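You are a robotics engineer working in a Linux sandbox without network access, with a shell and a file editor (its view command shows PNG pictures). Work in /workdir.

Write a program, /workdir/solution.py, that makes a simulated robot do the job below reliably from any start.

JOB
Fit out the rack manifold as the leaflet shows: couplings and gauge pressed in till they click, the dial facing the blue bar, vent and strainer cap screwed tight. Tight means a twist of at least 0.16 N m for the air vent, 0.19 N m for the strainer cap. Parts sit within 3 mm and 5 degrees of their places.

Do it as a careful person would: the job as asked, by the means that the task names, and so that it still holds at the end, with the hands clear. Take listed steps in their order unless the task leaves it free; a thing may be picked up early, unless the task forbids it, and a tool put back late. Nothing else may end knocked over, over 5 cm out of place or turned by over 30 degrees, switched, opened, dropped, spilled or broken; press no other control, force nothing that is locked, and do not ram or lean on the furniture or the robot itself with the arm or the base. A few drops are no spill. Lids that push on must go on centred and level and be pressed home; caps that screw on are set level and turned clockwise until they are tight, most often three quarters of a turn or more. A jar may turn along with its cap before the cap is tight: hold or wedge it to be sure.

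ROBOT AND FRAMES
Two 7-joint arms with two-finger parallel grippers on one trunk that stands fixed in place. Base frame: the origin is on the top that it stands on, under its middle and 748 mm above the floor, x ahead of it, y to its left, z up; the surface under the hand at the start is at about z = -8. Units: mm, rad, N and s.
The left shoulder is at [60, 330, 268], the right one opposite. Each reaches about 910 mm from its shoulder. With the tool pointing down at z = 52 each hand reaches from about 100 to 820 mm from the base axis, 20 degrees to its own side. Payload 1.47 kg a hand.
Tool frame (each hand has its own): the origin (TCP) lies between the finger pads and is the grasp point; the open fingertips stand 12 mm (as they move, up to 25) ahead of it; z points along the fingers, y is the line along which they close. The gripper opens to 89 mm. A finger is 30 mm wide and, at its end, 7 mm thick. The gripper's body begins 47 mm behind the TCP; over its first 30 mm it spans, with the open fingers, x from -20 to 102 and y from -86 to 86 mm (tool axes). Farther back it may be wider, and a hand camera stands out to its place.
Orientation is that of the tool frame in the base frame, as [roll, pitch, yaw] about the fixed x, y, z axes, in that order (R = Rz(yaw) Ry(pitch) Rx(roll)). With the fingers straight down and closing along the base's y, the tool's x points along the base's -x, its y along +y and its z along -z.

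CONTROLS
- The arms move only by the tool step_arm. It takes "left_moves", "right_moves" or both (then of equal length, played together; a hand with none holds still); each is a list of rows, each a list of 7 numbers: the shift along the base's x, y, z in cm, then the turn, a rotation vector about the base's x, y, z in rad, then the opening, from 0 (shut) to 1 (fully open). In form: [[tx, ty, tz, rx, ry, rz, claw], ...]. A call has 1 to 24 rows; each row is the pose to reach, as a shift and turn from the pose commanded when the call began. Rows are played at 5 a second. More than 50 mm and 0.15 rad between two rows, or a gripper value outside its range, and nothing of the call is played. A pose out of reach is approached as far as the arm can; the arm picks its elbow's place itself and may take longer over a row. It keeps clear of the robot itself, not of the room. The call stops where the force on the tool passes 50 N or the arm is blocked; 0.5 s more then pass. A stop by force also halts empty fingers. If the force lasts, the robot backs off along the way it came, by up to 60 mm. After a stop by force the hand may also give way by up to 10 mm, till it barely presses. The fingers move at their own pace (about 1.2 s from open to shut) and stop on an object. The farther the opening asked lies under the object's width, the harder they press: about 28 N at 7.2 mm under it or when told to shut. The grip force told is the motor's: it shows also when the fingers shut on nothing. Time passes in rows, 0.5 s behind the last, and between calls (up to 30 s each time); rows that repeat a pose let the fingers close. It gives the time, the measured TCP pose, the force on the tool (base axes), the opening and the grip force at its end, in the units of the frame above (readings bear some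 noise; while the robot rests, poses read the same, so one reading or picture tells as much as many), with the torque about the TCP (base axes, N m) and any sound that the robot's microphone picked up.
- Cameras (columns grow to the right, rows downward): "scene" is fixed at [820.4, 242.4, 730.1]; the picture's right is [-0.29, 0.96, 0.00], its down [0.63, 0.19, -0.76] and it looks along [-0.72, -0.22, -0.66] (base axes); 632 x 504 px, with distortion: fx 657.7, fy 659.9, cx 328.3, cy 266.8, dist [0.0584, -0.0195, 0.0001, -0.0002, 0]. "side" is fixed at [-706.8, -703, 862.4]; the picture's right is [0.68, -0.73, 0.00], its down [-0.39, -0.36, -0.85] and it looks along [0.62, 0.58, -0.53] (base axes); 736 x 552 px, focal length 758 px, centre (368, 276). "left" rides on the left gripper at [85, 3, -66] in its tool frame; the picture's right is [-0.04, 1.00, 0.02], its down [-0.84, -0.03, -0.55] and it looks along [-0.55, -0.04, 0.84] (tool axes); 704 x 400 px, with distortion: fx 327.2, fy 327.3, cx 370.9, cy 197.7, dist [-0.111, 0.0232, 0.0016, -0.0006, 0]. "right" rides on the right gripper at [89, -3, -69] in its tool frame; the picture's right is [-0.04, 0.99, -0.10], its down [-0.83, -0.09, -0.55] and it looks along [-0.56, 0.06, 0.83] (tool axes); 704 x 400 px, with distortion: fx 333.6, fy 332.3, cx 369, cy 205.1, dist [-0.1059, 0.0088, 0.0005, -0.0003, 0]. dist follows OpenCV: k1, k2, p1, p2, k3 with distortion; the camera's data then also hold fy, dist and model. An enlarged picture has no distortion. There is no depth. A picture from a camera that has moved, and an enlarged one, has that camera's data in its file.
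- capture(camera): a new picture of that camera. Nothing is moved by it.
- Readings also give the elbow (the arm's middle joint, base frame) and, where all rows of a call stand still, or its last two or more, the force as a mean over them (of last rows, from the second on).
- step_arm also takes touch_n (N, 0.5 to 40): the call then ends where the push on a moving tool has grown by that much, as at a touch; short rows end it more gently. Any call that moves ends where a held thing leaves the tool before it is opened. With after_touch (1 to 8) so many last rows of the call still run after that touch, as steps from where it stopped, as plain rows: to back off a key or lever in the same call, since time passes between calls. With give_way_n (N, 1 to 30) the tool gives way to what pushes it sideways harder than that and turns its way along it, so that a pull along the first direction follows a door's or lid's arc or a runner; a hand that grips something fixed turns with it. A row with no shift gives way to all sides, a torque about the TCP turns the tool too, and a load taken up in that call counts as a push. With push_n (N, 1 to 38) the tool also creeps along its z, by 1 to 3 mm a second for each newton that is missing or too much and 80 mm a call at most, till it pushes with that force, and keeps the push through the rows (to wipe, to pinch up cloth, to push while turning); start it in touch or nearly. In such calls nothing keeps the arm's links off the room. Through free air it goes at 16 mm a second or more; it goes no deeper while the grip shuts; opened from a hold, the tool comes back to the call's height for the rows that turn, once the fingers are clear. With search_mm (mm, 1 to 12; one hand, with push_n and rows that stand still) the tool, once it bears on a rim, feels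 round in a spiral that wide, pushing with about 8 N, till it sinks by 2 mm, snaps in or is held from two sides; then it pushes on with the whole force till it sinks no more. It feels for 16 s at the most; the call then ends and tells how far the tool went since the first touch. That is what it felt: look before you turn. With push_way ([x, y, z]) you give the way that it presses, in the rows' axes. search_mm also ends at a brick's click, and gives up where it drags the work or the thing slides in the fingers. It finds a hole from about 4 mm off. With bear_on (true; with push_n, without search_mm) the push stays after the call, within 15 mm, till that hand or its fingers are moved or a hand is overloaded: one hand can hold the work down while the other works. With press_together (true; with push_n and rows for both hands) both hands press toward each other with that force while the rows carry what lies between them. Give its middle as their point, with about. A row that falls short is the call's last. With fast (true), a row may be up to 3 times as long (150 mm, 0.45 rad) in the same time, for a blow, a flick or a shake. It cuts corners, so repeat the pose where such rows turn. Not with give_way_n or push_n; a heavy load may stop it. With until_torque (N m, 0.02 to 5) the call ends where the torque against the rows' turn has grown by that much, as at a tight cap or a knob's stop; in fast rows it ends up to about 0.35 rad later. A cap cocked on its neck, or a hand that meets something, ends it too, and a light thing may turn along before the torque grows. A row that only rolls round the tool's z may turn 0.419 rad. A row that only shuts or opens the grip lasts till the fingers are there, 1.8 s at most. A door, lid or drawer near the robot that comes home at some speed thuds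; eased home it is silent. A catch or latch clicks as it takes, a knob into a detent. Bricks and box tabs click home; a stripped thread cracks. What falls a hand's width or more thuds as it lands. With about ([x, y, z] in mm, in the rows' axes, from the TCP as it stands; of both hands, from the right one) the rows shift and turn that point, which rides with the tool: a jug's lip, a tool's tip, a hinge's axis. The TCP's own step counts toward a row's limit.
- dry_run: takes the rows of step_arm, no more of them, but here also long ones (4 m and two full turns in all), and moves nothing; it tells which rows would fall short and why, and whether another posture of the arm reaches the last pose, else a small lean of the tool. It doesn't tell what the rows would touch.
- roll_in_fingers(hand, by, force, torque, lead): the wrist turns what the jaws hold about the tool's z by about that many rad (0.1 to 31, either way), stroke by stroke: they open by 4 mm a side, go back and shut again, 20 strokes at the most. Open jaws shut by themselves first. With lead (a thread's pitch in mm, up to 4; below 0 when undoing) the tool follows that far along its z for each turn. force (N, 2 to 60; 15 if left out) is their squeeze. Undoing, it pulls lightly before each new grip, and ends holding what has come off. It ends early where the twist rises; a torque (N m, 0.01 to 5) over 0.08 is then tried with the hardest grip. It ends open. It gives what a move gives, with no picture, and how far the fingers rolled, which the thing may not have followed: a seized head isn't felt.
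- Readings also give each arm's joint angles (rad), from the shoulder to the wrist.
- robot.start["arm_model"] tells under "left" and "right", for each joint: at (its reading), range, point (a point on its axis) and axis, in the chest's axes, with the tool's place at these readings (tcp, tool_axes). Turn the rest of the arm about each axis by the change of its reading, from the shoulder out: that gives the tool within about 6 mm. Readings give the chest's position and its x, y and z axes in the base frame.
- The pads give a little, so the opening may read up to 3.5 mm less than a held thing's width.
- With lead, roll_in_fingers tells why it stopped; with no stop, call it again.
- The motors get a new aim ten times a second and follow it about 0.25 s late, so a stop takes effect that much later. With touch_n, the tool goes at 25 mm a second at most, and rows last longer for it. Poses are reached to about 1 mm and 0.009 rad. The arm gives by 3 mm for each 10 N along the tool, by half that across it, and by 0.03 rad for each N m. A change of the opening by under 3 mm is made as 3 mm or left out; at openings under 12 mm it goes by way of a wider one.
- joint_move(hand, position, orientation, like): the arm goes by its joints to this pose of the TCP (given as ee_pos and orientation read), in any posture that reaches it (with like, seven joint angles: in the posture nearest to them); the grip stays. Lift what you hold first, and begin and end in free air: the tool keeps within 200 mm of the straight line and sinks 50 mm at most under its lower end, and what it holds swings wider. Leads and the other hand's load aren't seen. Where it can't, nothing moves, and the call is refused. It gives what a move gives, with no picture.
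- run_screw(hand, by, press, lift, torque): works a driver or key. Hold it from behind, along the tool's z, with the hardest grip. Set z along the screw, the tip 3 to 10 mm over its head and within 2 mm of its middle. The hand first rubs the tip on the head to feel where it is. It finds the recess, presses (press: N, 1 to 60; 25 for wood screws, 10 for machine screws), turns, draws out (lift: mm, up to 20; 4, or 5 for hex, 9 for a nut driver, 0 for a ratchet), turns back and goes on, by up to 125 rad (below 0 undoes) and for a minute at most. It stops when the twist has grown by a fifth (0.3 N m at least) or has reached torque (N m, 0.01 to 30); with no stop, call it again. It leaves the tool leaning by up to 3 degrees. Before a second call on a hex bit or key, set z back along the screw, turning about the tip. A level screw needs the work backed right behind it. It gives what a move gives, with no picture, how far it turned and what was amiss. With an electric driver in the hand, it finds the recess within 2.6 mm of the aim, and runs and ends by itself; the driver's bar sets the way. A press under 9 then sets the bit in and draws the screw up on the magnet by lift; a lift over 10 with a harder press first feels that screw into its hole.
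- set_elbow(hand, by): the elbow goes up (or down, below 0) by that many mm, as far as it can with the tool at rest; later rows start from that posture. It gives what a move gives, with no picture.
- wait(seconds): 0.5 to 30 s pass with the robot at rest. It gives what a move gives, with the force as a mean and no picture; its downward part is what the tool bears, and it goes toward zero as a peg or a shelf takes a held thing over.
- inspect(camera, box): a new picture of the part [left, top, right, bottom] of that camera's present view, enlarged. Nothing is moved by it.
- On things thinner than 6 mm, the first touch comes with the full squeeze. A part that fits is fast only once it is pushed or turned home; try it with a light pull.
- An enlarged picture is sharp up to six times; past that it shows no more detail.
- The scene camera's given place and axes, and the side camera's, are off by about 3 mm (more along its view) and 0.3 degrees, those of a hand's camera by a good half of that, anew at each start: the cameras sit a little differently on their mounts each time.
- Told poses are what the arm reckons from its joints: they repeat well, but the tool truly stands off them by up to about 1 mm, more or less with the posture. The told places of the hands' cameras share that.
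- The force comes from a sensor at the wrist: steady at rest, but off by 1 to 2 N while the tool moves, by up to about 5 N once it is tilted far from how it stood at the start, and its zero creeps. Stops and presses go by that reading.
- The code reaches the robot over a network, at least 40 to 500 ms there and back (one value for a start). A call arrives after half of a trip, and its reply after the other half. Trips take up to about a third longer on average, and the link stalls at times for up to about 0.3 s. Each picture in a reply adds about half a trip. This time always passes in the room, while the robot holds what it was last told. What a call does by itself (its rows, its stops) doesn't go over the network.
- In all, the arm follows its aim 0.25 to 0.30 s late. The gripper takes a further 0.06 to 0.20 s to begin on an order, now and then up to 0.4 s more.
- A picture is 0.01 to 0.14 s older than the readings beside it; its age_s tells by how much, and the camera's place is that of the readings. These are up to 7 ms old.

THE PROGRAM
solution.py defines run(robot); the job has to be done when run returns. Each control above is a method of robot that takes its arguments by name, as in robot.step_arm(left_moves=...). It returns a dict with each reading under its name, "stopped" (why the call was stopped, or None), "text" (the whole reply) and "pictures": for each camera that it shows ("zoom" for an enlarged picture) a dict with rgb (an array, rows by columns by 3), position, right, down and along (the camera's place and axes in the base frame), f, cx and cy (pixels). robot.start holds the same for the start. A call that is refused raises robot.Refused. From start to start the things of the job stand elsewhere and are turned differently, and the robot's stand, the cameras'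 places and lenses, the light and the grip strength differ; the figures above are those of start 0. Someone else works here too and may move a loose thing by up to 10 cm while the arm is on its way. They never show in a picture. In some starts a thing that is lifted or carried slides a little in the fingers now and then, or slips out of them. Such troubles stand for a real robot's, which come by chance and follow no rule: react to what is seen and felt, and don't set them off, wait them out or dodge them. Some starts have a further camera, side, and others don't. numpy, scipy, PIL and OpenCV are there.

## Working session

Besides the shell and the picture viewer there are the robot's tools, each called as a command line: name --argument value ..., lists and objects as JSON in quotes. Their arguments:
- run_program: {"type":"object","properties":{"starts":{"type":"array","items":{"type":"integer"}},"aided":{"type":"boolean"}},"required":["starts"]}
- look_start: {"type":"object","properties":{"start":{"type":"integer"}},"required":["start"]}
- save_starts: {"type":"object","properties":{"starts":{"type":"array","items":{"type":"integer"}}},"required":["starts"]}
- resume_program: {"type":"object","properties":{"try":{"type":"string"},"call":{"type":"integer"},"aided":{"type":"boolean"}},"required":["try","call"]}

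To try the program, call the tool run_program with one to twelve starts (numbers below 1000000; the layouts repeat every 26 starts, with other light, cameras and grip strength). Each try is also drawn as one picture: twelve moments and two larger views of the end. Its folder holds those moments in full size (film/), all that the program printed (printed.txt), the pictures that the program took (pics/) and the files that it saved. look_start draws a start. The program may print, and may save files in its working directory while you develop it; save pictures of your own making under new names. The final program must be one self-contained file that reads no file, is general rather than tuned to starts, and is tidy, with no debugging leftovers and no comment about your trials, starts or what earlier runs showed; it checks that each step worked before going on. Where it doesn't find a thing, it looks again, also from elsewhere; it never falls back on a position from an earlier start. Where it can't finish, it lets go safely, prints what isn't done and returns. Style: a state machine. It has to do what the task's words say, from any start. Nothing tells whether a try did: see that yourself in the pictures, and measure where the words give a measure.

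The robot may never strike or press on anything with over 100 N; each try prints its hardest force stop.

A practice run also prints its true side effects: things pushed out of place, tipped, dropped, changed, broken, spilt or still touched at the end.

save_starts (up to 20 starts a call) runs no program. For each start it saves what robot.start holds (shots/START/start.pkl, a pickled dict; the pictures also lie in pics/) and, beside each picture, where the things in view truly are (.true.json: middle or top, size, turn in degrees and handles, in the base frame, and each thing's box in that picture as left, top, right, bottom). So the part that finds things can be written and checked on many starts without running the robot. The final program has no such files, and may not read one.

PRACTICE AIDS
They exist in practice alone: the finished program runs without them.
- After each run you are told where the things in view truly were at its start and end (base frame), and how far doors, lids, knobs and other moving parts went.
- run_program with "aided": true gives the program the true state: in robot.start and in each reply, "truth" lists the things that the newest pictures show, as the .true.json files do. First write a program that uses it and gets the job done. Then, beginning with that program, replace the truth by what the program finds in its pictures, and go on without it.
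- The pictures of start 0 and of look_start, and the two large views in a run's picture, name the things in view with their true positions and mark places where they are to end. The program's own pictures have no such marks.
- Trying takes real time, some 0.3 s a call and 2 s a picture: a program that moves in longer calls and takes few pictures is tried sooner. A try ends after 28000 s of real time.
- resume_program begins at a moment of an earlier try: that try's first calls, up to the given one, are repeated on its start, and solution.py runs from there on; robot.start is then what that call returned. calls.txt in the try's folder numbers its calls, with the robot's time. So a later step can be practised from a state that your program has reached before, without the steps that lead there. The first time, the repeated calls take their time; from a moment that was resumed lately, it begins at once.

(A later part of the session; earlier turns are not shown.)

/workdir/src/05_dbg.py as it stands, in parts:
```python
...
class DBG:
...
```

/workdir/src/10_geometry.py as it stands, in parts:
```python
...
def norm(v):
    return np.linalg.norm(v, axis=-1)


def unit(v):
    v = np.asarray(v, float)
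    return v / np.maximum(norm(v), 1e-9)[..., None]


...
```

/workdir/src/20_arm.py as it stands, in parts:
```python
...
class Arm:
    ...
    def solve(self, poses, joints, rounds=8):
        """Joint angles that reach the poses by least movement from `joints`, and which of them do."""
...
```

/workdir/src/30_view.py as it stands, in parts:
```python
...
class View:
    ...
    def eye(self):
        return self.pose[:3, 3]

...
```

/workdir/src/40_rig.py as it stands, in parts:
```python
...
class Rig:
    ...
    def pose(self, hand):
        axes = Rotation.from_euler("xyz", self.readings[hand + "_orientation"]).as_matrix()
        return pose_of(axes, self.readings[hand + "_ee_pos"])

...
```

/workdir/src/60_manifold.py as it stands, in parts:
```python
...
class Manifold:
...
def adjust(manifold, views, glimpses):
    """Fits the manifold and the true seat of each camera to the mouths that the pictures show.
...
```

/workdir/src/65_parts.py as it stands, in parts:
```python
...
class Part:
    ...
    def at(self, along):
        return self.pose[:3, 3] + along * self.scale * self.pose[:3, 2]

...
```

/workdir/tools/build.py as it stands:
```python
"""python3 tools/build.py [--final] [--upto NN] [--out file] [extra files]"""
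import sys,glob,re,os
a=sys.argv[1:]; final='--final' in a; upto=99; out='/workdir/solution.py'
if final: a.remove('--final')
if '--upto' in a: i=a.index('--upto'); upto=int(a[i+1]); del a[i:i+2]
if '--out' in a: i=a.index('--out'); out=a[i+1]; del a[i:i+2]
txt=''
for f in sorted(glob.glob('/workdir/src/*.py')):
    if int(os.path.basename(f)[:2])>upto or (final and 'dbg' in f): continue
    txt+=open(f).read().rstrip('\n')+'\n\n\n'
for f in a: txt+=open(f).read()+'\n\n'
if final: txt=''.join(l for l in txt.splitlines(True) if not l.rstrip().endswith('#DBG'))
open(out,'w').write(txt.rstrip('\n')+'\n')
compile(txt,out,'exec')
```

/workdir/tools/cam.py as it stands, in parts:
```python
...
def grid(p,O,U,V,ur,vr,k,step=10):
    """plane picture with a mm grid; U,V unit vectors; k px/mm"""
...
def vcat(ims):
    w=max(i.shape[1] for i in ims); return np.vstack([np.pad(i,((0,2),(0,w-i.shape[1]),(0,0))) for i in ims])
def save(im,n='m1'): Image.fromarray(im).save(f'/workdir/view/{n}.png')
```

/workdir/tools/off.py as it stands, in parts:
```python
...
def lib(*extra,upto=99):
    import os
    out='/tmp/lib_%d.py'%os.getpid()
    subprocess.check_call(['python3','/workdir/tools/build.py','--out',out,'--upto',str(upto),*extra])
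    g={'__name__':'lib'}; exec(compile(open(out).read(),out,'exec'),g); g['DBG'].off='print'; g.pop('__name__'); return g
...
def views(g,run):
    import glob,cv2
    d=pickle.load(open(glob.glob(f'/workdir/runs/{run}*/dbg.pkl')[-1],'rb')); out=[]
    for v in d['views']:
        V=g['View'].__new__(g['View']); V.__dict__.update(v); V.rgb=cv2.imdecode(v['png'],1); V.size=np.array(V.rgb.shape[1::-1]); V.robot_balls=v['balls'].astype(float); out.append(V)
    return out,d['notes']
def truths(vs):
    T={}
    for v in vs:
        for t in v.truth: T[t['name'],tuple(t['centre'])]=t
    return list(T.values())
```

View /workdir/view/m1.png

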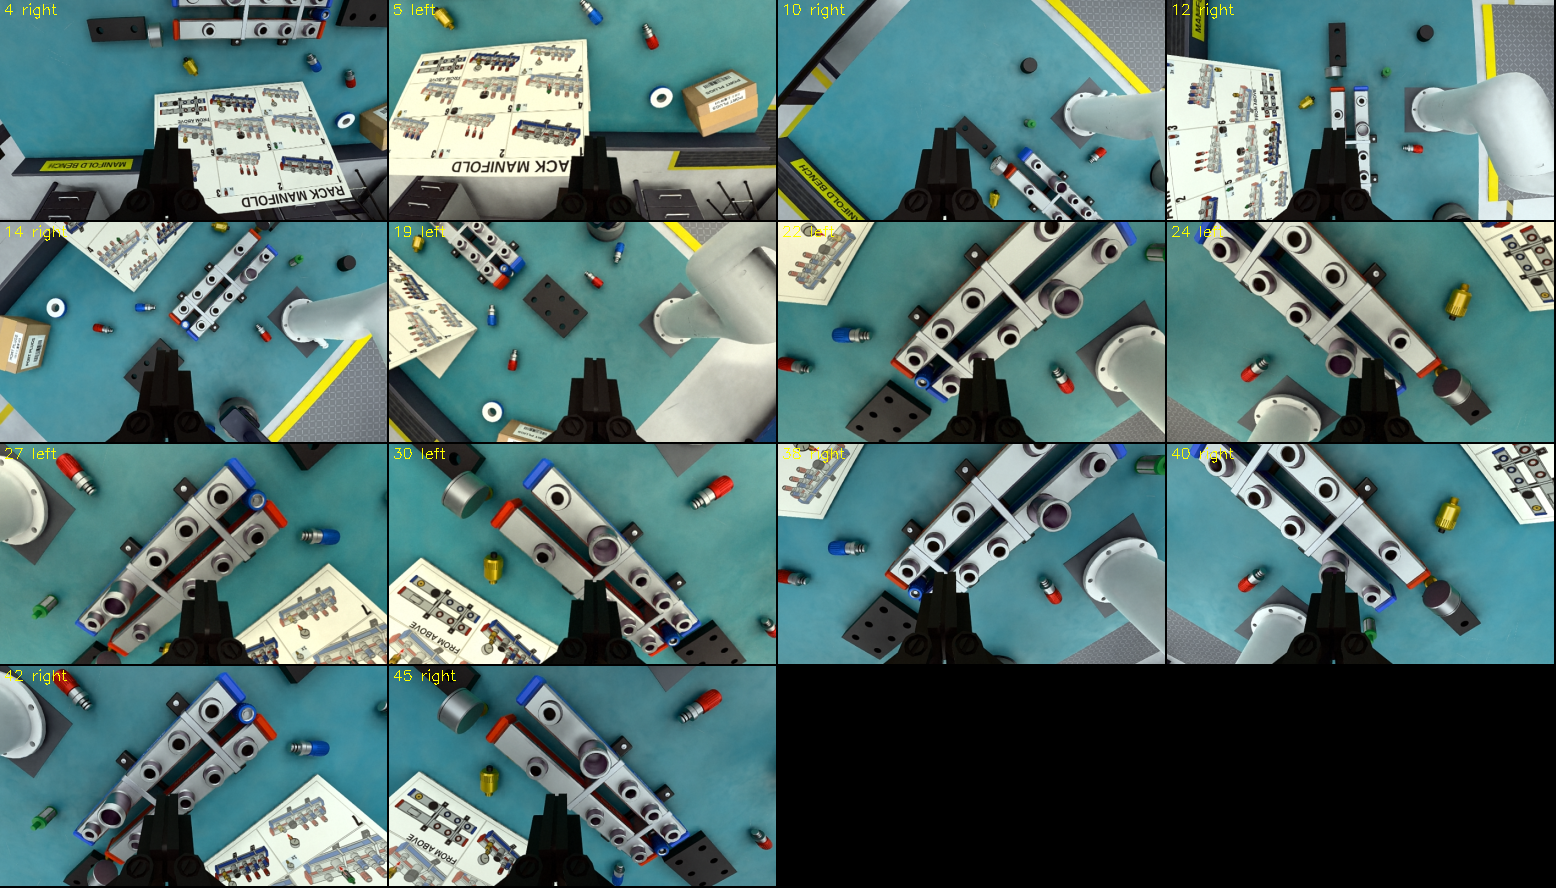

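run_program --starts '[131,132,133,134,135,137,138,139,140,142,143,144]' --aided true

```text
start 131: the program ran to its end; ended at 71 s after 40 calls; force stops 0; side effects: none; picture: runs/027_start131/film.png
truly, at the start (base frame, mm): mesh strainer middle [248.0, -501.0, 15.0], turned -40.0 degrees; blue port coupling middle [149.0, -299.0, 2.0], turned 89.0 degrees; blue port coupling middle [397.0, -302.0, 2.0], turned -132.0 degrees; blue port coupling middle [400.0, -367.0, 2.0], turned 173.0 degrees; red port coupling middle [425.0, -152.0, 2.0], turned 101.0 degrees; red port coupling middle [314.0, -147.0, 2.0], turned -95.0 degrees; red port coupling middle [199.0, 97.0, 2.0], turned -6.0 degrees; strainer cap middle [178.0, -546.0, 3.0], turned -36.0 degrees; air vent middle [432.0, -569.0, 4.0], turned -6.0 degrees; push-in gauge middle [119.0, -449.0, 1.0], turned 126.0 degrees; manifold leaflet middle [564.0, -286.0, 114.0], turned -99.0 degrees; thread tape roll middle [630.0, 26.0, -1.0], turned 108.0 degrees; parts carton middle [698.0, 190.0, 33.0], turned -87.0 degrees
truly, at the end (base frame, mm): mesh strainer middle [248.0, -501.0, 15.0], turned -40.0 degrees; blue port coupling middle [149.0, -299.0, 2.0], turned 89.0 degrees; blue port coupling middle [397.0, -302.0, 2.0], turned -132.0 degrees; blue port coupling middle [400.0, -367.0, 2.0], turned 173.0 degrees; red port coupling middle [425.0, -152.0, 2.0], turned 101.0 degrees; red port coupling middle [314.0, -147.0, 2.0], turned -95.0 degrees; red port coupling middle [199.0, 97.0, 2.0], turned -6.0 degrees; strainer cap middle [178.0, -546.0, 3.0], turned -36.0 degrees; air vent middle [432.0, -569.0, 4.0], turned -6.0 degrees; push-in gauge middle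 [119.0, -449.0, 1.0], turned 126.0 degrees; manifold leaflet middle [564.0, -286.0, 114.0], turned -99.0 degrees

start 132: the program ran to its end; ended at 83 s after 42 calls; force stops 0; side effects: none; picture: runs/027_start132/film.png
truly, at the start (base frame, mm): mesh strainer middle [214.0, -336.0, 23.0], turned -82.0 degrees; blue port coupling middle [180.0, -13.0, 10.0], turned 120.0 degrees; blue port coupling middle [379.0, -28.0, 10.0], turned 130.0 degrees; blue port coupling middle [425.0, -174.0, 10.0], turned -139.0 degrees; red port coupling middle [182.0, -232.0, 10.0], turned -58.0 degrees; red port coupling middle [435.0, -100.0, 10.0], turned -122.0 degrees; red port coupling middle [449.0, -332.0, 10.0], turned -53.0 degrees; strainer cap middle [262.0, -576.0, 11.0], turned 56.0 degrees; air vent middle [312.0, -681.0, 12.0], turned 170.0 degrees; push-in gauge middle [429.0, -657.0, 9.0], turned 78.0 degrees; manifold leaflet middle [594.0, -234.0, 134.0], turned -85.0 degrees
truly, at the end (base frame, mm): mesh strainer middle [214.0, -336.0, 23.0], turned -82.0 degrees; blue port coupling middle [180.0, -13.0, 10.0], turned 120.0 degrees; blue port coupling middle [379.0, -28.0, 10.0], turned 130.0 degrees; blue port coupling middle [425.0, -174.0, 10.0], turned -139.0 degrees; red port coupling middle [182.0, -232.0, 10.0], turned -58.0 degrees; red port coupling middle [435.0, -100.0, 10.0], turned -122.0 degrees; red port coupling middle [449.0, -332.0, 10.0], turned -53.0 degrees; strainer cap middle [262.0, -576.0, 11.0], turned 56.0 degrees; air vent middle [312.0, -681.0, 12.0], turned 170.0 degrees; push-in gauge middle [429.0, -657.0, 9.0], turned 78.0 degrees; manifold leaflet middle [594.0, -234.0, 134.0],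 turned -85.0 degrees

start 133: the program ran to its end; ended at 75 s after 41 calls; force stops 0; side effects: none; picture: runs/027_start133/film.png
truly, at the start (base frame, mm): mesh strainer middle [388.0, -427.0, 18.0], turned -28.0 degrees; blue port coupling middle [430.0, -33.0, 5.0], turned -51.0 degrees; blue port coupling middle [366.0, -345.0, 5.0], turned -110.0 degrees; blue port coupling middle [106.0, -199.0, 5.0], turned 61.0 degrees; red port coupling middle [302.0, -112.0, 5.0], turned 25.0 degrees; red port coupling middle [489.0, -177.0, 5.0], turned 44.0 degrees; red port coupling middle [179.0, 59.0, 5.0], turned -142.0 degrees; strainer cap middle [156.0, -434.0, 6.0], turned 127.0 degrees; air vent middle [57.0, -547.0, 7.0], turned 69.0 degrees; push-in gauge middle [153.0, -649.0, 4.0], turned -79.0 degrees; thread tape roll middle [650.0, 40.0, 2.0], turned -125.0 degrees; parts carton middle [637.0, 188.0, 36.0], turned -139.0 degrees; manifold leaflet middle [557.0, -458.0, 120.0], turned -97.0 degrees
truly, at the end (base frame, mm): mesh strainer middle [388.0, -427.0, 18.0], turned -28.0 degrees; blue port coupling middle [430.0, -33.0, 5.0], turned -51.0 degrees; blue port coupling middle [366.0, -345.0, 5.0], turned -110.0 degrees; blue port coupling middle [106.0, -199.0, 5.0], turned 61.0 degrees; red port coupling middle [302.0, -112.0, 5.0], turned 25.0 degrees; red port coupling middle [489.0, -177.0, 5.0], turned 44.0 degrees; red port coupling middle [179.0, 59.0, 5.0], turned -142.0 degrees; strainer cap middle [156.0, -434.0, 6.0], turned 127.0 degrees; air vent middle [57.0, -547.0, 7.0], turned 69.0 degrees; push-in gauge middle [153.0, -649.0, 4.0], turned -79.0 degrees; manifold leaflet middle [557.0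, -458.0, 120.0], turned -97.0 degrees

start 134: the program ran to its end; ended at 81 s after 43 calls; force stops 0; side effects: none; picture: runs/027_start134/film.png
truly, at the start (base frame, mm): mesh strainer middle [191.0, -48.0, 15.0], turned -98.0 degrees; blue port coupling middle [171.0, 164.0, 2.0], turned -173.0 degrees; blue port coupling middle [416.0, -10.0, 2.0], turned 157.0 degrees; blue port coupling middle [97.0, -111.0, 2.0], turned 36.0 degrees; red port coupling middle [422.0, -141.0, 2.0], turned 160.0 degrees; red port coupling middle [503.0, 142.0, 2.0], turned 99.0 degrees; red port coupling middle [137.0, -245.0, 2.0], turned 163.0 degrees; strainer cap middle [174.0, -588.0, 3.0], turned -108.0 degrees; air vent middle [63.0, -226.0, 4.0], turned -133.0 degrees; push-in gauge middle [323.0, -465.0, 30.0], turned 102.0 degrees; manifold leaflet middle [575.0, -264.0, 127.0], turned -101.0 degrees; thread tape roll middle [624.0, 102.0, -2.0], turned -148.0 degrees
truly, at the end (base frame, mm): mesh strainer middle [191.0, -48.0, 15.0], turned -98.0 degrees; blue port coupling middle [171.0, 164.0, 2.0], turned -173.0 degrees; blue port coupling middle [416.0, -10.0, 2.0], turned 157.0 degrees; blue port coupling middle [97.0, -111.0, 2.0], turned 36.0 degrees; red port coupling middle [422.0, -141.0, 2.0], turned 160.0 degrees; red port coupling middle [503.0, 142.0, 2.0], turned 99.0 degrees; red port coupling middle [137.0, -245.0, 2.0], turned 163.0 degrees; strainer cap middle [174.0, -588.0, 3.0], turned -108.0 degrees; air vent middle [63.0, -226.0, 4.0], turned -133.0 degrees; push-in gauge middle [323.0, -465.0, 30.0], turned 102.0 degrees; manifold leaflet middle [575.0, -264.0, 127.0], turned -101.0 degrees

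start 135: the program ran to its end; ended at 84 s after 41 calls; force stops 0; side effects: none; picture: runs/027_start135/film.png
truly, at the start (base frame, mm): mesh strainer middle [261.0, -516.0, 15.0], turned -140.0 degrees; blue port coupling middle [416.0, -174.0, 2.0], turned 127.0 degrees; blue port coupling middle [411.0, -112.0, 2.0], turned 173.0 degrees; blue port coupling middle [170.0, -270.0, 2.0], turned 11.0 degrees; red port coupling middle [167.0, 27.0, 2.0], turned 88.0 degrees; red port coupling middle [436.0, -344.0, 2.0], turned 35.0 degrees; red port coupling middle [252.0, -155.0, 2.0], turned -131.0 degrees; strainer cap middle [190.0, -447.0, 3.0], turned 72.0 degrees; air vent middle [239.0, -605.0, 4.0], turned 37.0 degrees; push-in gauge middle [171.0, -386.0, 2.0], turned -112.0 degrees
truly, at the end (base frame, mm): mesh strainer middle [261.0, -516.0, 15.0], turned -140.0 degrees; blue port coupling middle [416.0, -174.0, 2.0], turned 127.0 degrees; blue port coupling middle [411.0, -112.0, 2.0], turned 173.0 degrees; blue port coupling middle [170.0, -270.0, 2.0], turned 11.0 degrees; red port coupling middle [167.0, 27.0, 2.0], turned 88.0 degrees; red port coupling middle [436.0, -344.0, 2.0], turned 35.0 degrees; red port coupling middle [252.0, -155.0, 2.0], turned -131.0 degrees; strainer cap middle [190.0, -447.0, 3.0], turned 72.0 degrees; air vent middle [239.0, -605.0, 4.0], turned 37.0 degrees; push-in gauge middle [171.0, -386.0, 2.0], turned -112.0 degrees; manifold leaflet middle [616.0, -351.0, 114.0], turned -96.0 degrees

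start 137: the program ran to its end; ended at 86 s after 44 calls; force stops 0; side effects: none; picture: runs/027_start137/film.png
truly, at the start (base frame, mm): mesh strainer middle [584.0, -295.0, 20.0], turned -136.0 degrees; blue port coupling middle [121.0, -13.0, 7.0], turned -143.0 degrees; blue port coupling middle [213.0, 109.0, 7.0], turned -1.0 degrees; blue port coupling middle [319.0, -29.0, 7.0], turned 12.0 degrees; red port coupling middle [146.0, 180.0, 7.0], turned 116.0 degrees; red port coupling middle [265.0, 48.0, 7.0], turned -55.0 degrees; red port coupling middle [157.0, -203.0, 7.0], turned 45.0 degrees; strainer cap middle [365.0, -426.0, 7.0], turned 55.0 degrees; air vent middle [220.0, -288.0, 9.0], turned -62.0 degrees; push-in gauge middle [320.0, -292.0, 6.0], turned -166.0 degrees; manifold leaflet middle [529.0, -38.0, 124.0], turned -56.0 degrees
truly, at the end (base frame, mm): mesh strainer middle [584.0, -295.0, 20.0], turned -136.0 degrees; blue port coupling middle [121.0, -13.0, 7.0], turned -143.0 degrees; blue port coupling middle [213.0, 109.0, 7.0], turned -1.0 degrees; blue port coupling middle [319.0, -29.0, 7.0], turned 12.0 degrees; red port coupling middle [146.0, 180.0, 7.0], turned 116.0 degrees; red port coupling middle [265.0, 48.0, 7.0], turned -55.0 degrees; red port coupling middle [157.0, -203.0, 7.0], turned 45.0 degrees; strainer cap middle [365.0, -426.0, 7.0], turned 55.0 degrees; air vent middle [220.0, -288.0, 9.0], turned -62.0 degrees; push-in gauge middle [320.0, -292.0, 6.0], turned -166.0 degrees; manifold leaflet middle [529.0, -38.0, 124.0], turned -56.0 degrees

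start 138: the program ran to its end; ended at 88 s after 43 calls; force stops 0; side effects: none; picture: runs/027_start138/film.png
truly, at the start (base frame, mm): mesh strainer middle [393.0, -387.0, 17.0], turned 147.0 degrees; blue port coupling middle [228.0, -23.0, 3.0], turned -154.0 degrees; blue port coupling middle [186.0, 119.0, 3.0], turned -138.0 degrees; blue port coupling middle [128.0, -240.0, 3.0], turned -104.0 degrees; red port coupling middle [306.0, -24.0, 3.0], turned 91.0 degrees; red port coupling middle [463.0, 3.0, 3.0], turned 161.0 degrees; red port coupling middle [371.0, -33.0, 3.0], turned 57.0 degrees; strainer cap middle [389.0, -309.0, 4.0], turned 50.0 degrees; air vent middle [274.0, -602.0, 5.0], turned 129.0 degrees; push-in gauge middle [419.0, -550.0, 3.0], turned -89.0 degrees; manifold leaflet middle [557.0, -286.0, 120.0], turned -97.0 degrees
truly, at the end (base frame, mm): mesh strainer middle [393.0, -387.0, 17.0], turned 147.0 degrees; blue port coupling middle [228.0, -23.0, 3.0], turned -154.0 degrees; blue port coupling middle [186.0, 119.0, 3.0], turned -138.0 degrees; blue port coupling middle [128.0, -240.0, 3.0], turned -104.0 degrees; red port coupling middle [306.0, -24.0, 3.0], turned 91.0 degrees; red port coupling middle [463.0, 3.0, 3.0], turned 161.0 degrees; red port coupling middle [371.0, -33.0, 3.0], turned 57.0 degrees; strainer cap middle [389.0, -309.0, 4.0], turned 50.0 degrees; air vent middle [274.0, -602.0, 5.0], turned 129.0 degrees; push-in gauge middle [419.0, -550.0, 3.0], turned -89.0 degrees; manifold leaflet middle [557.0, -286.0, 120.0], turned -97.0 degrees

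start 139: the program ran to its end; ended at 76 s after 44 calls; force stops 0; side effects: none; picture: runs/027_start139/film.png
truly, at the start (base frame, mm): mesh strainer middle [163.0, -198.0, 22.0], turned -145.0 degrees; blue port coupling middle [102.0, -131.0, 9.0], turned -117.0 degrees; blue port coupling middle [410.0, 142.0, 9.0], turned 157.0 degrees; blue port coupling middle [391.0, -223.0, 9.0], turned 154.0 degrees; red port coupling middle [390.0, -2.0, 9.0], turned -146.0 degrees; red port coupling middle [219.0, -650.0, 9.0], turned 100.0 degrees; red port coupling middle [364.0, -382.0, 9.0], turned -28.0 degrees; strainer cap middle [324.0, -31.0, 10.0], turned 16.0 degrees; air vent middle [133.0, -570.0, 11.0], turned -155.0 degrees; push-in gauge middle [315.0, -667.0, 8.0], turned 63.0 degrees; manifold leaflet middle [581.0, -284.0, 139.0], turned -86.0 degrees; thread tape roll middle [636.0, 96.0, 6.0], turned -97.0 degrees; parts carton middle [594.0, 235.0, 39.0], turned -84.0 degrees
truly, at the end (base frame, mm): mesh strainer middle [163.0, -198.0, 22.0], turned -145.0 degrees; blue port coupling middle [102.0, -131.0, 9.0], turned -117.0 degrees; blue port coupling middle [410.0, 142.0, 9.0], turned 157.0 degrees; blue port coupling middle [391.0, -223.0, 9.0], turned 154.0 degrees; red port coupling middle [390.0, -2.0, 9.0], turned -146.0 degrees; red port coupling middle [219.0, -650.0, 9.0], turned 100.0 degrees; red port coupling middle [364.0, -382.0, 9.0], turned -28.0 degrees; strainer cap middle [324.0, -31.0, 10.0], turned 16.0 degrees; air vent middle [133.0, -570.0, 11.0], turned -155.0 degrees; push-in gauge middle [315.0, -667.0, 8.0], turned 63.0 degrees; manifold leaflet middle [581.0, -284.0, 139.0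], turned -86.0 degrees

start 140: the program ran to its end; ended at 76 s after 42 calls; force stops 0; side effects: none; picture: runs/027_start140/film.png
truly, at the start (base frame, mm): mesh strainer middle [351.0, -606.0, 18.0], turned -55.0 degrees; blue port coupling middle [436.0, -111.0, 5.0], turned 139.0 degrees; blue port coupling middle [434.0, 218.0, 5.0], turned -38.0 degrees; blue port coupling middle [164.0, 185.0, 5.0], turned 82.0 degrees; red port coupling middle [219.0, -166.0, 5.0], turned -113.0 degrees; red port coupling middle [259.0, 249.0, 5.0], turned -107.0 degrees; red port coupling middle [130.0, 71.0, 5.0], turned 179.0 degrees; strainer cap middle [444.0, -179.0, 6.0], turned -79.0 degrees; air vent middle [277.0, -602.0, 7.0], turned -35.0 degrees; push-in gauge middle [444.0, -439.0, 4.0], turned -171.0 degrees; manifold leaflet middle [610.0, -110.0, 133.0], turned -87.0 degrees
truly, at the end (base frame, mm): mesh strainer middle [351.0, -606.0, 18.0], turned -55.0 degrees; blue port coupling middle [436.0, -111.0, 5.0], turned 139.0 degrees; blue port coupling middle [434.0, 218.0, 5.0], turned -38.0 degrees; blue port coupling middle [164.0, 185.0, 5.0], turned 82.0 degrees; red port coupling middle [219.0, -166.0, 5.0], turned -113.0 degrees; red port coupling middle [259.0, 249.0, 5.0], turned -107.0 degrees; red port coupling middle [130.0, 71.0, 5.0], turned 179.0 degrees; strainer cap middle [444.0, -179.0, 6.0], turned -79.0 degrees; air vent middle [277.0, -602.0, 7.0], turned -35.0 degrees; push-in gauge middle [444.0, -439.0, 4.0], turned -171.0 degrees; manifold leaflet middle [610.0, -110.0, 133.0], turned -87.0 degrees

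start 142: the program ran to its end; ended at 78 s after 44 calls; force stops 0; side effects: none; picture: runs/027_start142/film.png
truly, at the start (base frame, mm): mesh strainer middle [452.0, -82.0, 17.0], turned 33.0 degrees; blue port coupling middle [92.0, 31.0, 4.0], turned -110.0 degrees; blue port coupling middle [186.0, -189.0, 4.0], turned -49.0 degrees; blue port coupling middle [194.0, -80.0, 4.0], turned 80.0 degrees; red port coupling middle [129.0, -115.0, 4.0], turned -92.0 degrees; red port coupling middle [253.0, 15.0, 4.0], turned 35.0 degrees; red port coupling middle [191.0, 278.0, 4.0], turned -123.0 degrees; strainer cap middle [509.0, -307.0, 5.0], turned -121.0 degrees; air vent middle [349.0, -496.0, 6.0], turned -158.0 degrees; push-in gauge middle [182.0, -279.0, 4.0], turned 30.0 degrees; manifold leaflet middle [637.0, -101.0, 129.0], turned -85.0 degrees
truly, at the end (base frame, mm): mesh strainer middle [452.0, -82.0, 17.0], turned 33.0 degrees; blue port coupling middle [92.0, 31.0, 4.0], turned -110.0 degrees; blue port coupling middle [186.0, -189.0, 4.0], turned -49.0 degrees; blue port coupling middle [194.0, -80.0, 4.0], turned 80.0 degrees; red port coupling middle [129.0, -115.0, 4.0], turned -92.0 degrees; red port coupling middle [253.0, 15.0, 4.0], turned 35.0 degrees; red port coupling middle [191.0, 278.0, 4.0], turned -123.0 degrees; strainer cap middle [509.0, -307.0, 5.0], turned -121.0 degrees; air vent middle [349.0, -496.0, 6.0], turned -158.0 degrees; push-in gauge middle [182.0, -279.0, 4.0], turned 30.0 degrees; manifold leaflet middle [637.0, -101.0, 129.0], turned -85.0 degrees

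start 143: the program ran to its end; ended at 82 s after 40 calls; force stops 0; side effects: none; picture: runs/027_start143/film.png
truly, at the start (base frame, mm): mesh strainer middle [244.0, 314.0, 20.0], turned -82.0 degrees; blue port coupling middle [205.0, 286.0, 7.0], turned 142.0 degrees; blue port coupling middle [585.0, 240.0, 7.0], turned 81.0 degrees; blue port coupling middle [360.0, 411.0, 7.0], turned 171.0 degrees; red port coupling middle [308.0, 349.0, 7.0], turned 103.0 degrees; red port coupling middle [525.0, 466.0, 7.0], turned 31.0 degrees; red port coupling middle [484.0, 621.0, 7.0], turned 160.0 degrees; strainer cap middle [112.0, -148.0, 8.0], turned 137.0 degrees; air vent middle [17.0, 120.0, 9.0], turned -130.0 degrees; push-in gauge middle [178.0, 213.0, 6.0], turned 17.0 degrees; manifold leaflet middle [559.0, 20.0, 126.0], turned -140.0 degrees
truly, at the end (base frame, mm): mesh strainer middle [244.0, 314.0, 20.0], turned -82.0 degrees; blue port coupling middle [205.0, 286.0, 7.0], turned 142.0 degrees; blue port coupling middle [585.0, 240.0, 7.0], turned 81.0 degrees; blue port coupling middle [360.0, 411.0, 7.0], turned 171.0 degrees; red port coupling middle [308.0, 349.0, 7.0], turned 103.0 degrees; red port coupling middle [525.0, 466.0, 7.0], turned 31.0 degrees; red port coupling middle [484.0, 621.0, 7.0], turned 160.0 degrees; strainer cap middle [112.0, -148.0, 8.0], turned 137.0 degrees; air vent middle [17.0, 120.0, 9.0], turned -130.0 degrees; push-in gauge middle [178.0, 213.0, 6.0], turned 17.0 degrees; manifold leaflet middle [559.0, 20.0, 126.0], turned -140.0 degrees

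start 144: the program ran to its end; ended at 80 s after 43 calls; force stops 0; side effects: none; picture: runs/027_start144/film.png
truly, at the start (base frame, mm): mesh strainer middle [126.0, -523.0, 20.0], turned -22.0 degrees; blue port coupling middle [319.0, 237.0, 6.0], turned 52.0 degrees; blue port coupling middle [184.0, -156.0, 6.0], turned 26.0 degrees; blue port coupling middle [209.0, 89.0, 6.0], turned 177.0 degrees; red port coupling middle [400.0, -36.0, 6.0], turned -159.0 degrees; red port coupling middle [498.0, 108.0, 6.0], turned -170.0 degrees; red port coupling middle [395.0, -222.0, 6.0], turned 177.0 degrees; strainer cap middle [463.0, -524.0, 7.0], turned 44.0 degrees; air vent middle [397.0, -401.0, 9.0], turned -27.0 degrees; push-in gauge middle [186.0, -259.0, 6.0], turned -37.0 degrees; manifold leaflet middle [565.0, -203.0, 129.0], turned -96.0 degrees
truly, at the end (base frame, mm): mesh strainer middle [126.0, -523.0, 20.0], turned -22.0 degrees; blue port coupling middle [319.0, 237.0, 6.0], turned 52.0 degrees; blue port coupling middle [184.0, -156.0, 6.0], turned 26.0 degrees; blue port coupling middle [209.0, 89.0, 6.0], turned 177.0 degrees; red port coupling middle [400.0, -36.0, 6.0], turned -159.0 degrees; red port coupling middle [498.0, 108.0, 6.0], turned -170.0 degrees; red port coupling middle [395.0, -222.0, 6.0], turned 177.0 degrees; strainer cap middle [463.0, -524.0, 7.0], turned 44.0 degrees; air vent middle [397.0, -401.0, 9.0], turned -27.0 degrees; push-in gauge middle [186.0, -259.0, 6.0], turned -37.0 degrees; manifold leaflet middle [565.0, -203.0, 129.0], turned -96.0 degrees
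```

```bash
cd /workdir && rm -f view/* && cat > tools/res.py <<'E'
import sys,time,glob; sys.path.insert(0,'/workdir/tools')
from off import *; from cam import *
g=lib(); globals().update(g)
R={}; 
for st in range(130,145):
    vs,no=views(g,'02*_start%d'%st); r=[n for n in no if n['tag']=='room'][0]; M=Manifold(*r['numbers']); T=truths(vs)
    for v in vs: v.pose=v.told@r['corr'][v.camera]
    DBG.notes.clear(); M,corr=adjust(M,vs,{}); n=0; ms=[]
    for v in vs:
        if hasattr(v,'miss') and v.eye[2]<330:
            n+=1; ms.append(norm(v.miss.mean(0)))
            for m,e in zip(v.mouths,v.miss):
                d=unit(M.at(m)-v.eye)@M.pose[:3,:3]; R.setdefault(tuple(m.tolist()),[]).append((np.eye(3)-np.outer(d,d),(e-v.miss.mean(0))@M.pose[:3,:3]))
    z=np.median([t['foot_top_z'][0] for t in T]); gl=[t['size'] for t in T if 'gauge' in t['name']][0]
    print(st,n,'z %.1f true %.0f'%(M.pose[2,3],z),'scale %.3f'%M.scale,'viewmiss %.2f'%np.mean(ms),*[np.round(np.array([t['size'] for t in T if k in t['name']][0])/M.scale,1) for k in('gauge','red port','vent','mesh','cap')])
for m,L in R.items():
    A=sum(a for a,_ in L); b=sum(b for _,b in L); print(m,len(L),-np.linalg.solve(A,b),np.std([b for _,b in L],0))
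E
python3 tools/res.py; cat > /tmp/a.py <<'E'
import sys,time,glob; sys.path.insert(0,'/workdir/tools')
from off import *; from cam import *
g=lib(); globals().update(g)
vs,no=views(g,'02*_start141'); r=[n for n in no if n['tag']=='room'][0]; M=Manifold(*r['numbers'])
def P(n):
    v=[v for v in vs if v.n==n][0]; p=v.told@r['corr'][v.camera]
    return dict(rgb=v.rgb,position=p[:3,3],right=p[:3,0],down=p[:3,1],along=p[:3,2],f=v.focal[0],fy=v.focal[1],cx=v.middle[0]+.5,cy=v.middle[1]+.5,dist=v.distortion)
U,V=M.pose[:3,0]*M.scale,M.pose[:3,1]*M.scale
save(vcat([grid(P(n),M.at([0,0,45]),U,V,(-160,200),(-65,65),4.2) for n in (27,22,45)]))
E
python3 /tmp/a.py
```

```text
130 8 z -8.0 true -8 scale 1.015 viewmiss 0.60 [44.3 20.7 76.8] [21.7 21.7 54.2] [26.6 26.6 50.2] [22.7 22.7 47.3] [41.4 41.4 23.6]
131 6 z -8.8 true -9 scale 1.024 viewmiss 0.42 [43.9 20.5 76.2] [21.5 21.5 53.7] [26.4 26.4 49.8] [22.5 22.5 46.9] [41.  41.  23.4]
132 8 z -1.0 true -1 scale 1.019 viewmiss 0.48 [44.2 20.6 76.6] [21.6 21.6 54. ] [26.5 26.5 50.1] [22.6 22.6 47.1] [41.2 41.2 23.6]
133 7 z -5.1 true -6 scale 1.021 viewmiss 0.57 [44.1 20.6 76.4] [21.5 21.5 53.9] [26.4 26.4 49.9] [22.5 22.5 47. ] [41.1 41.1 23.5]
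134 8 z -10.0 true -10 scale 1.038 viewmiss 0.16 [44.3 21.2 77.1] [22.2 22.2 54. ] [26.  26.  50.1] [23.1 23.1 47.2] [41.4 41.4 24.1]
135 7 z -8.8 true -9 scale 1.044 viewmiss 0.15 [44.1 21.1 76.6] [22.  22.  53.6] [25.9 25.9 49.8] [23.  23.  47.9] [41.2 41.2 23.9]
136 8 z -6.8 true -7 scale 1.030 viewmiss 0.20 [43.7 21.3 76.7] [22.3 22.3 53.4] [26.2 26.2 50.5] [22.3 22.3 47.6] [41.7 41.7 23.3]
137 8 z -3.4 true -5 scale 1.018 viewmiss 0.43 [44.2 20.6 76.6] [21.6 21.6 54. ] [26.5 26.5 50.1] [22.6 22.6 47.1] [41.2 41.2 23.6]
138 6 z -8.4 true -9 scale 1.080 viewmiss 0.18 [44.4 21.3 76.8] [22.2 22.2 53.7] [25.9 25.9 50. ] [23.1 23.1 47.2] [41.6 41.6 24.1]
139 8 z -1.7 true -3 scale 1.036 viewmiss 0.33 [44.4 21.2 76.2] [22.2 22.2 54. ] [26.1 26.1 50.2] [23.2 23.2 47.3] [41.5 41.5 24.1]
140 8 z -5.3 true -7 scale 1.062 viewmiss 0.21 [44.3 20.7 76.3] [21.7 21.7 53.7] [26.4 26.4 49.9] [22.6 22.6 47.1] [41.4 41.4 23.5]
141 8 z 0.2 true 0 scale 1.035 viewmiss 0.58 [44.4 21.2 76.3] [22.2 22.2 54.1] [26.1 26.1 50.2] [23.2 23.2 47.3] [41.5 41.5 24.1]
142 8 z -7.7 true -7 scale 1.023 viewmiss 0.41 [44.  20.5 76.2] [21.5 21.5 53.8] [26.4 26.4 49.9] [22.5 22.5 46.9] [41.1 41.1 23.5]
143 8 z -4.6 true -4 scale 1.037 viewmiss 0.39 [44.4 21.2 77.2] [22.2 22.2 54. ] [26.  26.  50.2] [23.1 23.1 47.3] [41.5 41.5 24.1]
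144 8 z -3.7 true -5 scale 1.064 viewmiss 0.67 [44.2 20.7 76.1] [21.6 21.6 53.5] [26.3 26.3 49.8] [22.5 22.5 47. ] [41.3 41.3 23.5]
(-100.0, 30.0, 60.5) 73 [ 0.04 -0.04  0.24] [0.1  0.1  0.14]
(-50.0, 30.0, 60.5) 102 [0.08 0.04 0.01] [0.13 0.08 0.09]
(0.0, 30.0, 60.5) 79 [0.28 0.13 0.1 ] [0.17 0.09 0.09]
(-50.0, -30.0, 60.5) 91 [ 0.06 -0.11  0.2 ] [0.15 0.11 0.09]
(0.0, -30.0, 60.5) 113 [ 0.24 -0.02  0.25] [0.14 0.14 0.11]
(137.0, -30.0, 60.5) 70 [-0.2  -0.04  0.39] [0.19 0.19 0.16]
(69.5, -30.0, 84.5) 43 [-0.93 -0.13 -2.51] [0.74 0.59 0.3 ]
(-100.0, -30.0, 60.5) 80 [ 0.11 -0.1   0.47] [0.13 0.14 0.15]
(105.0, 30.0, 60.5) 71 [-0.    0.07  0.19] [0.16 0.11 0.15]
```

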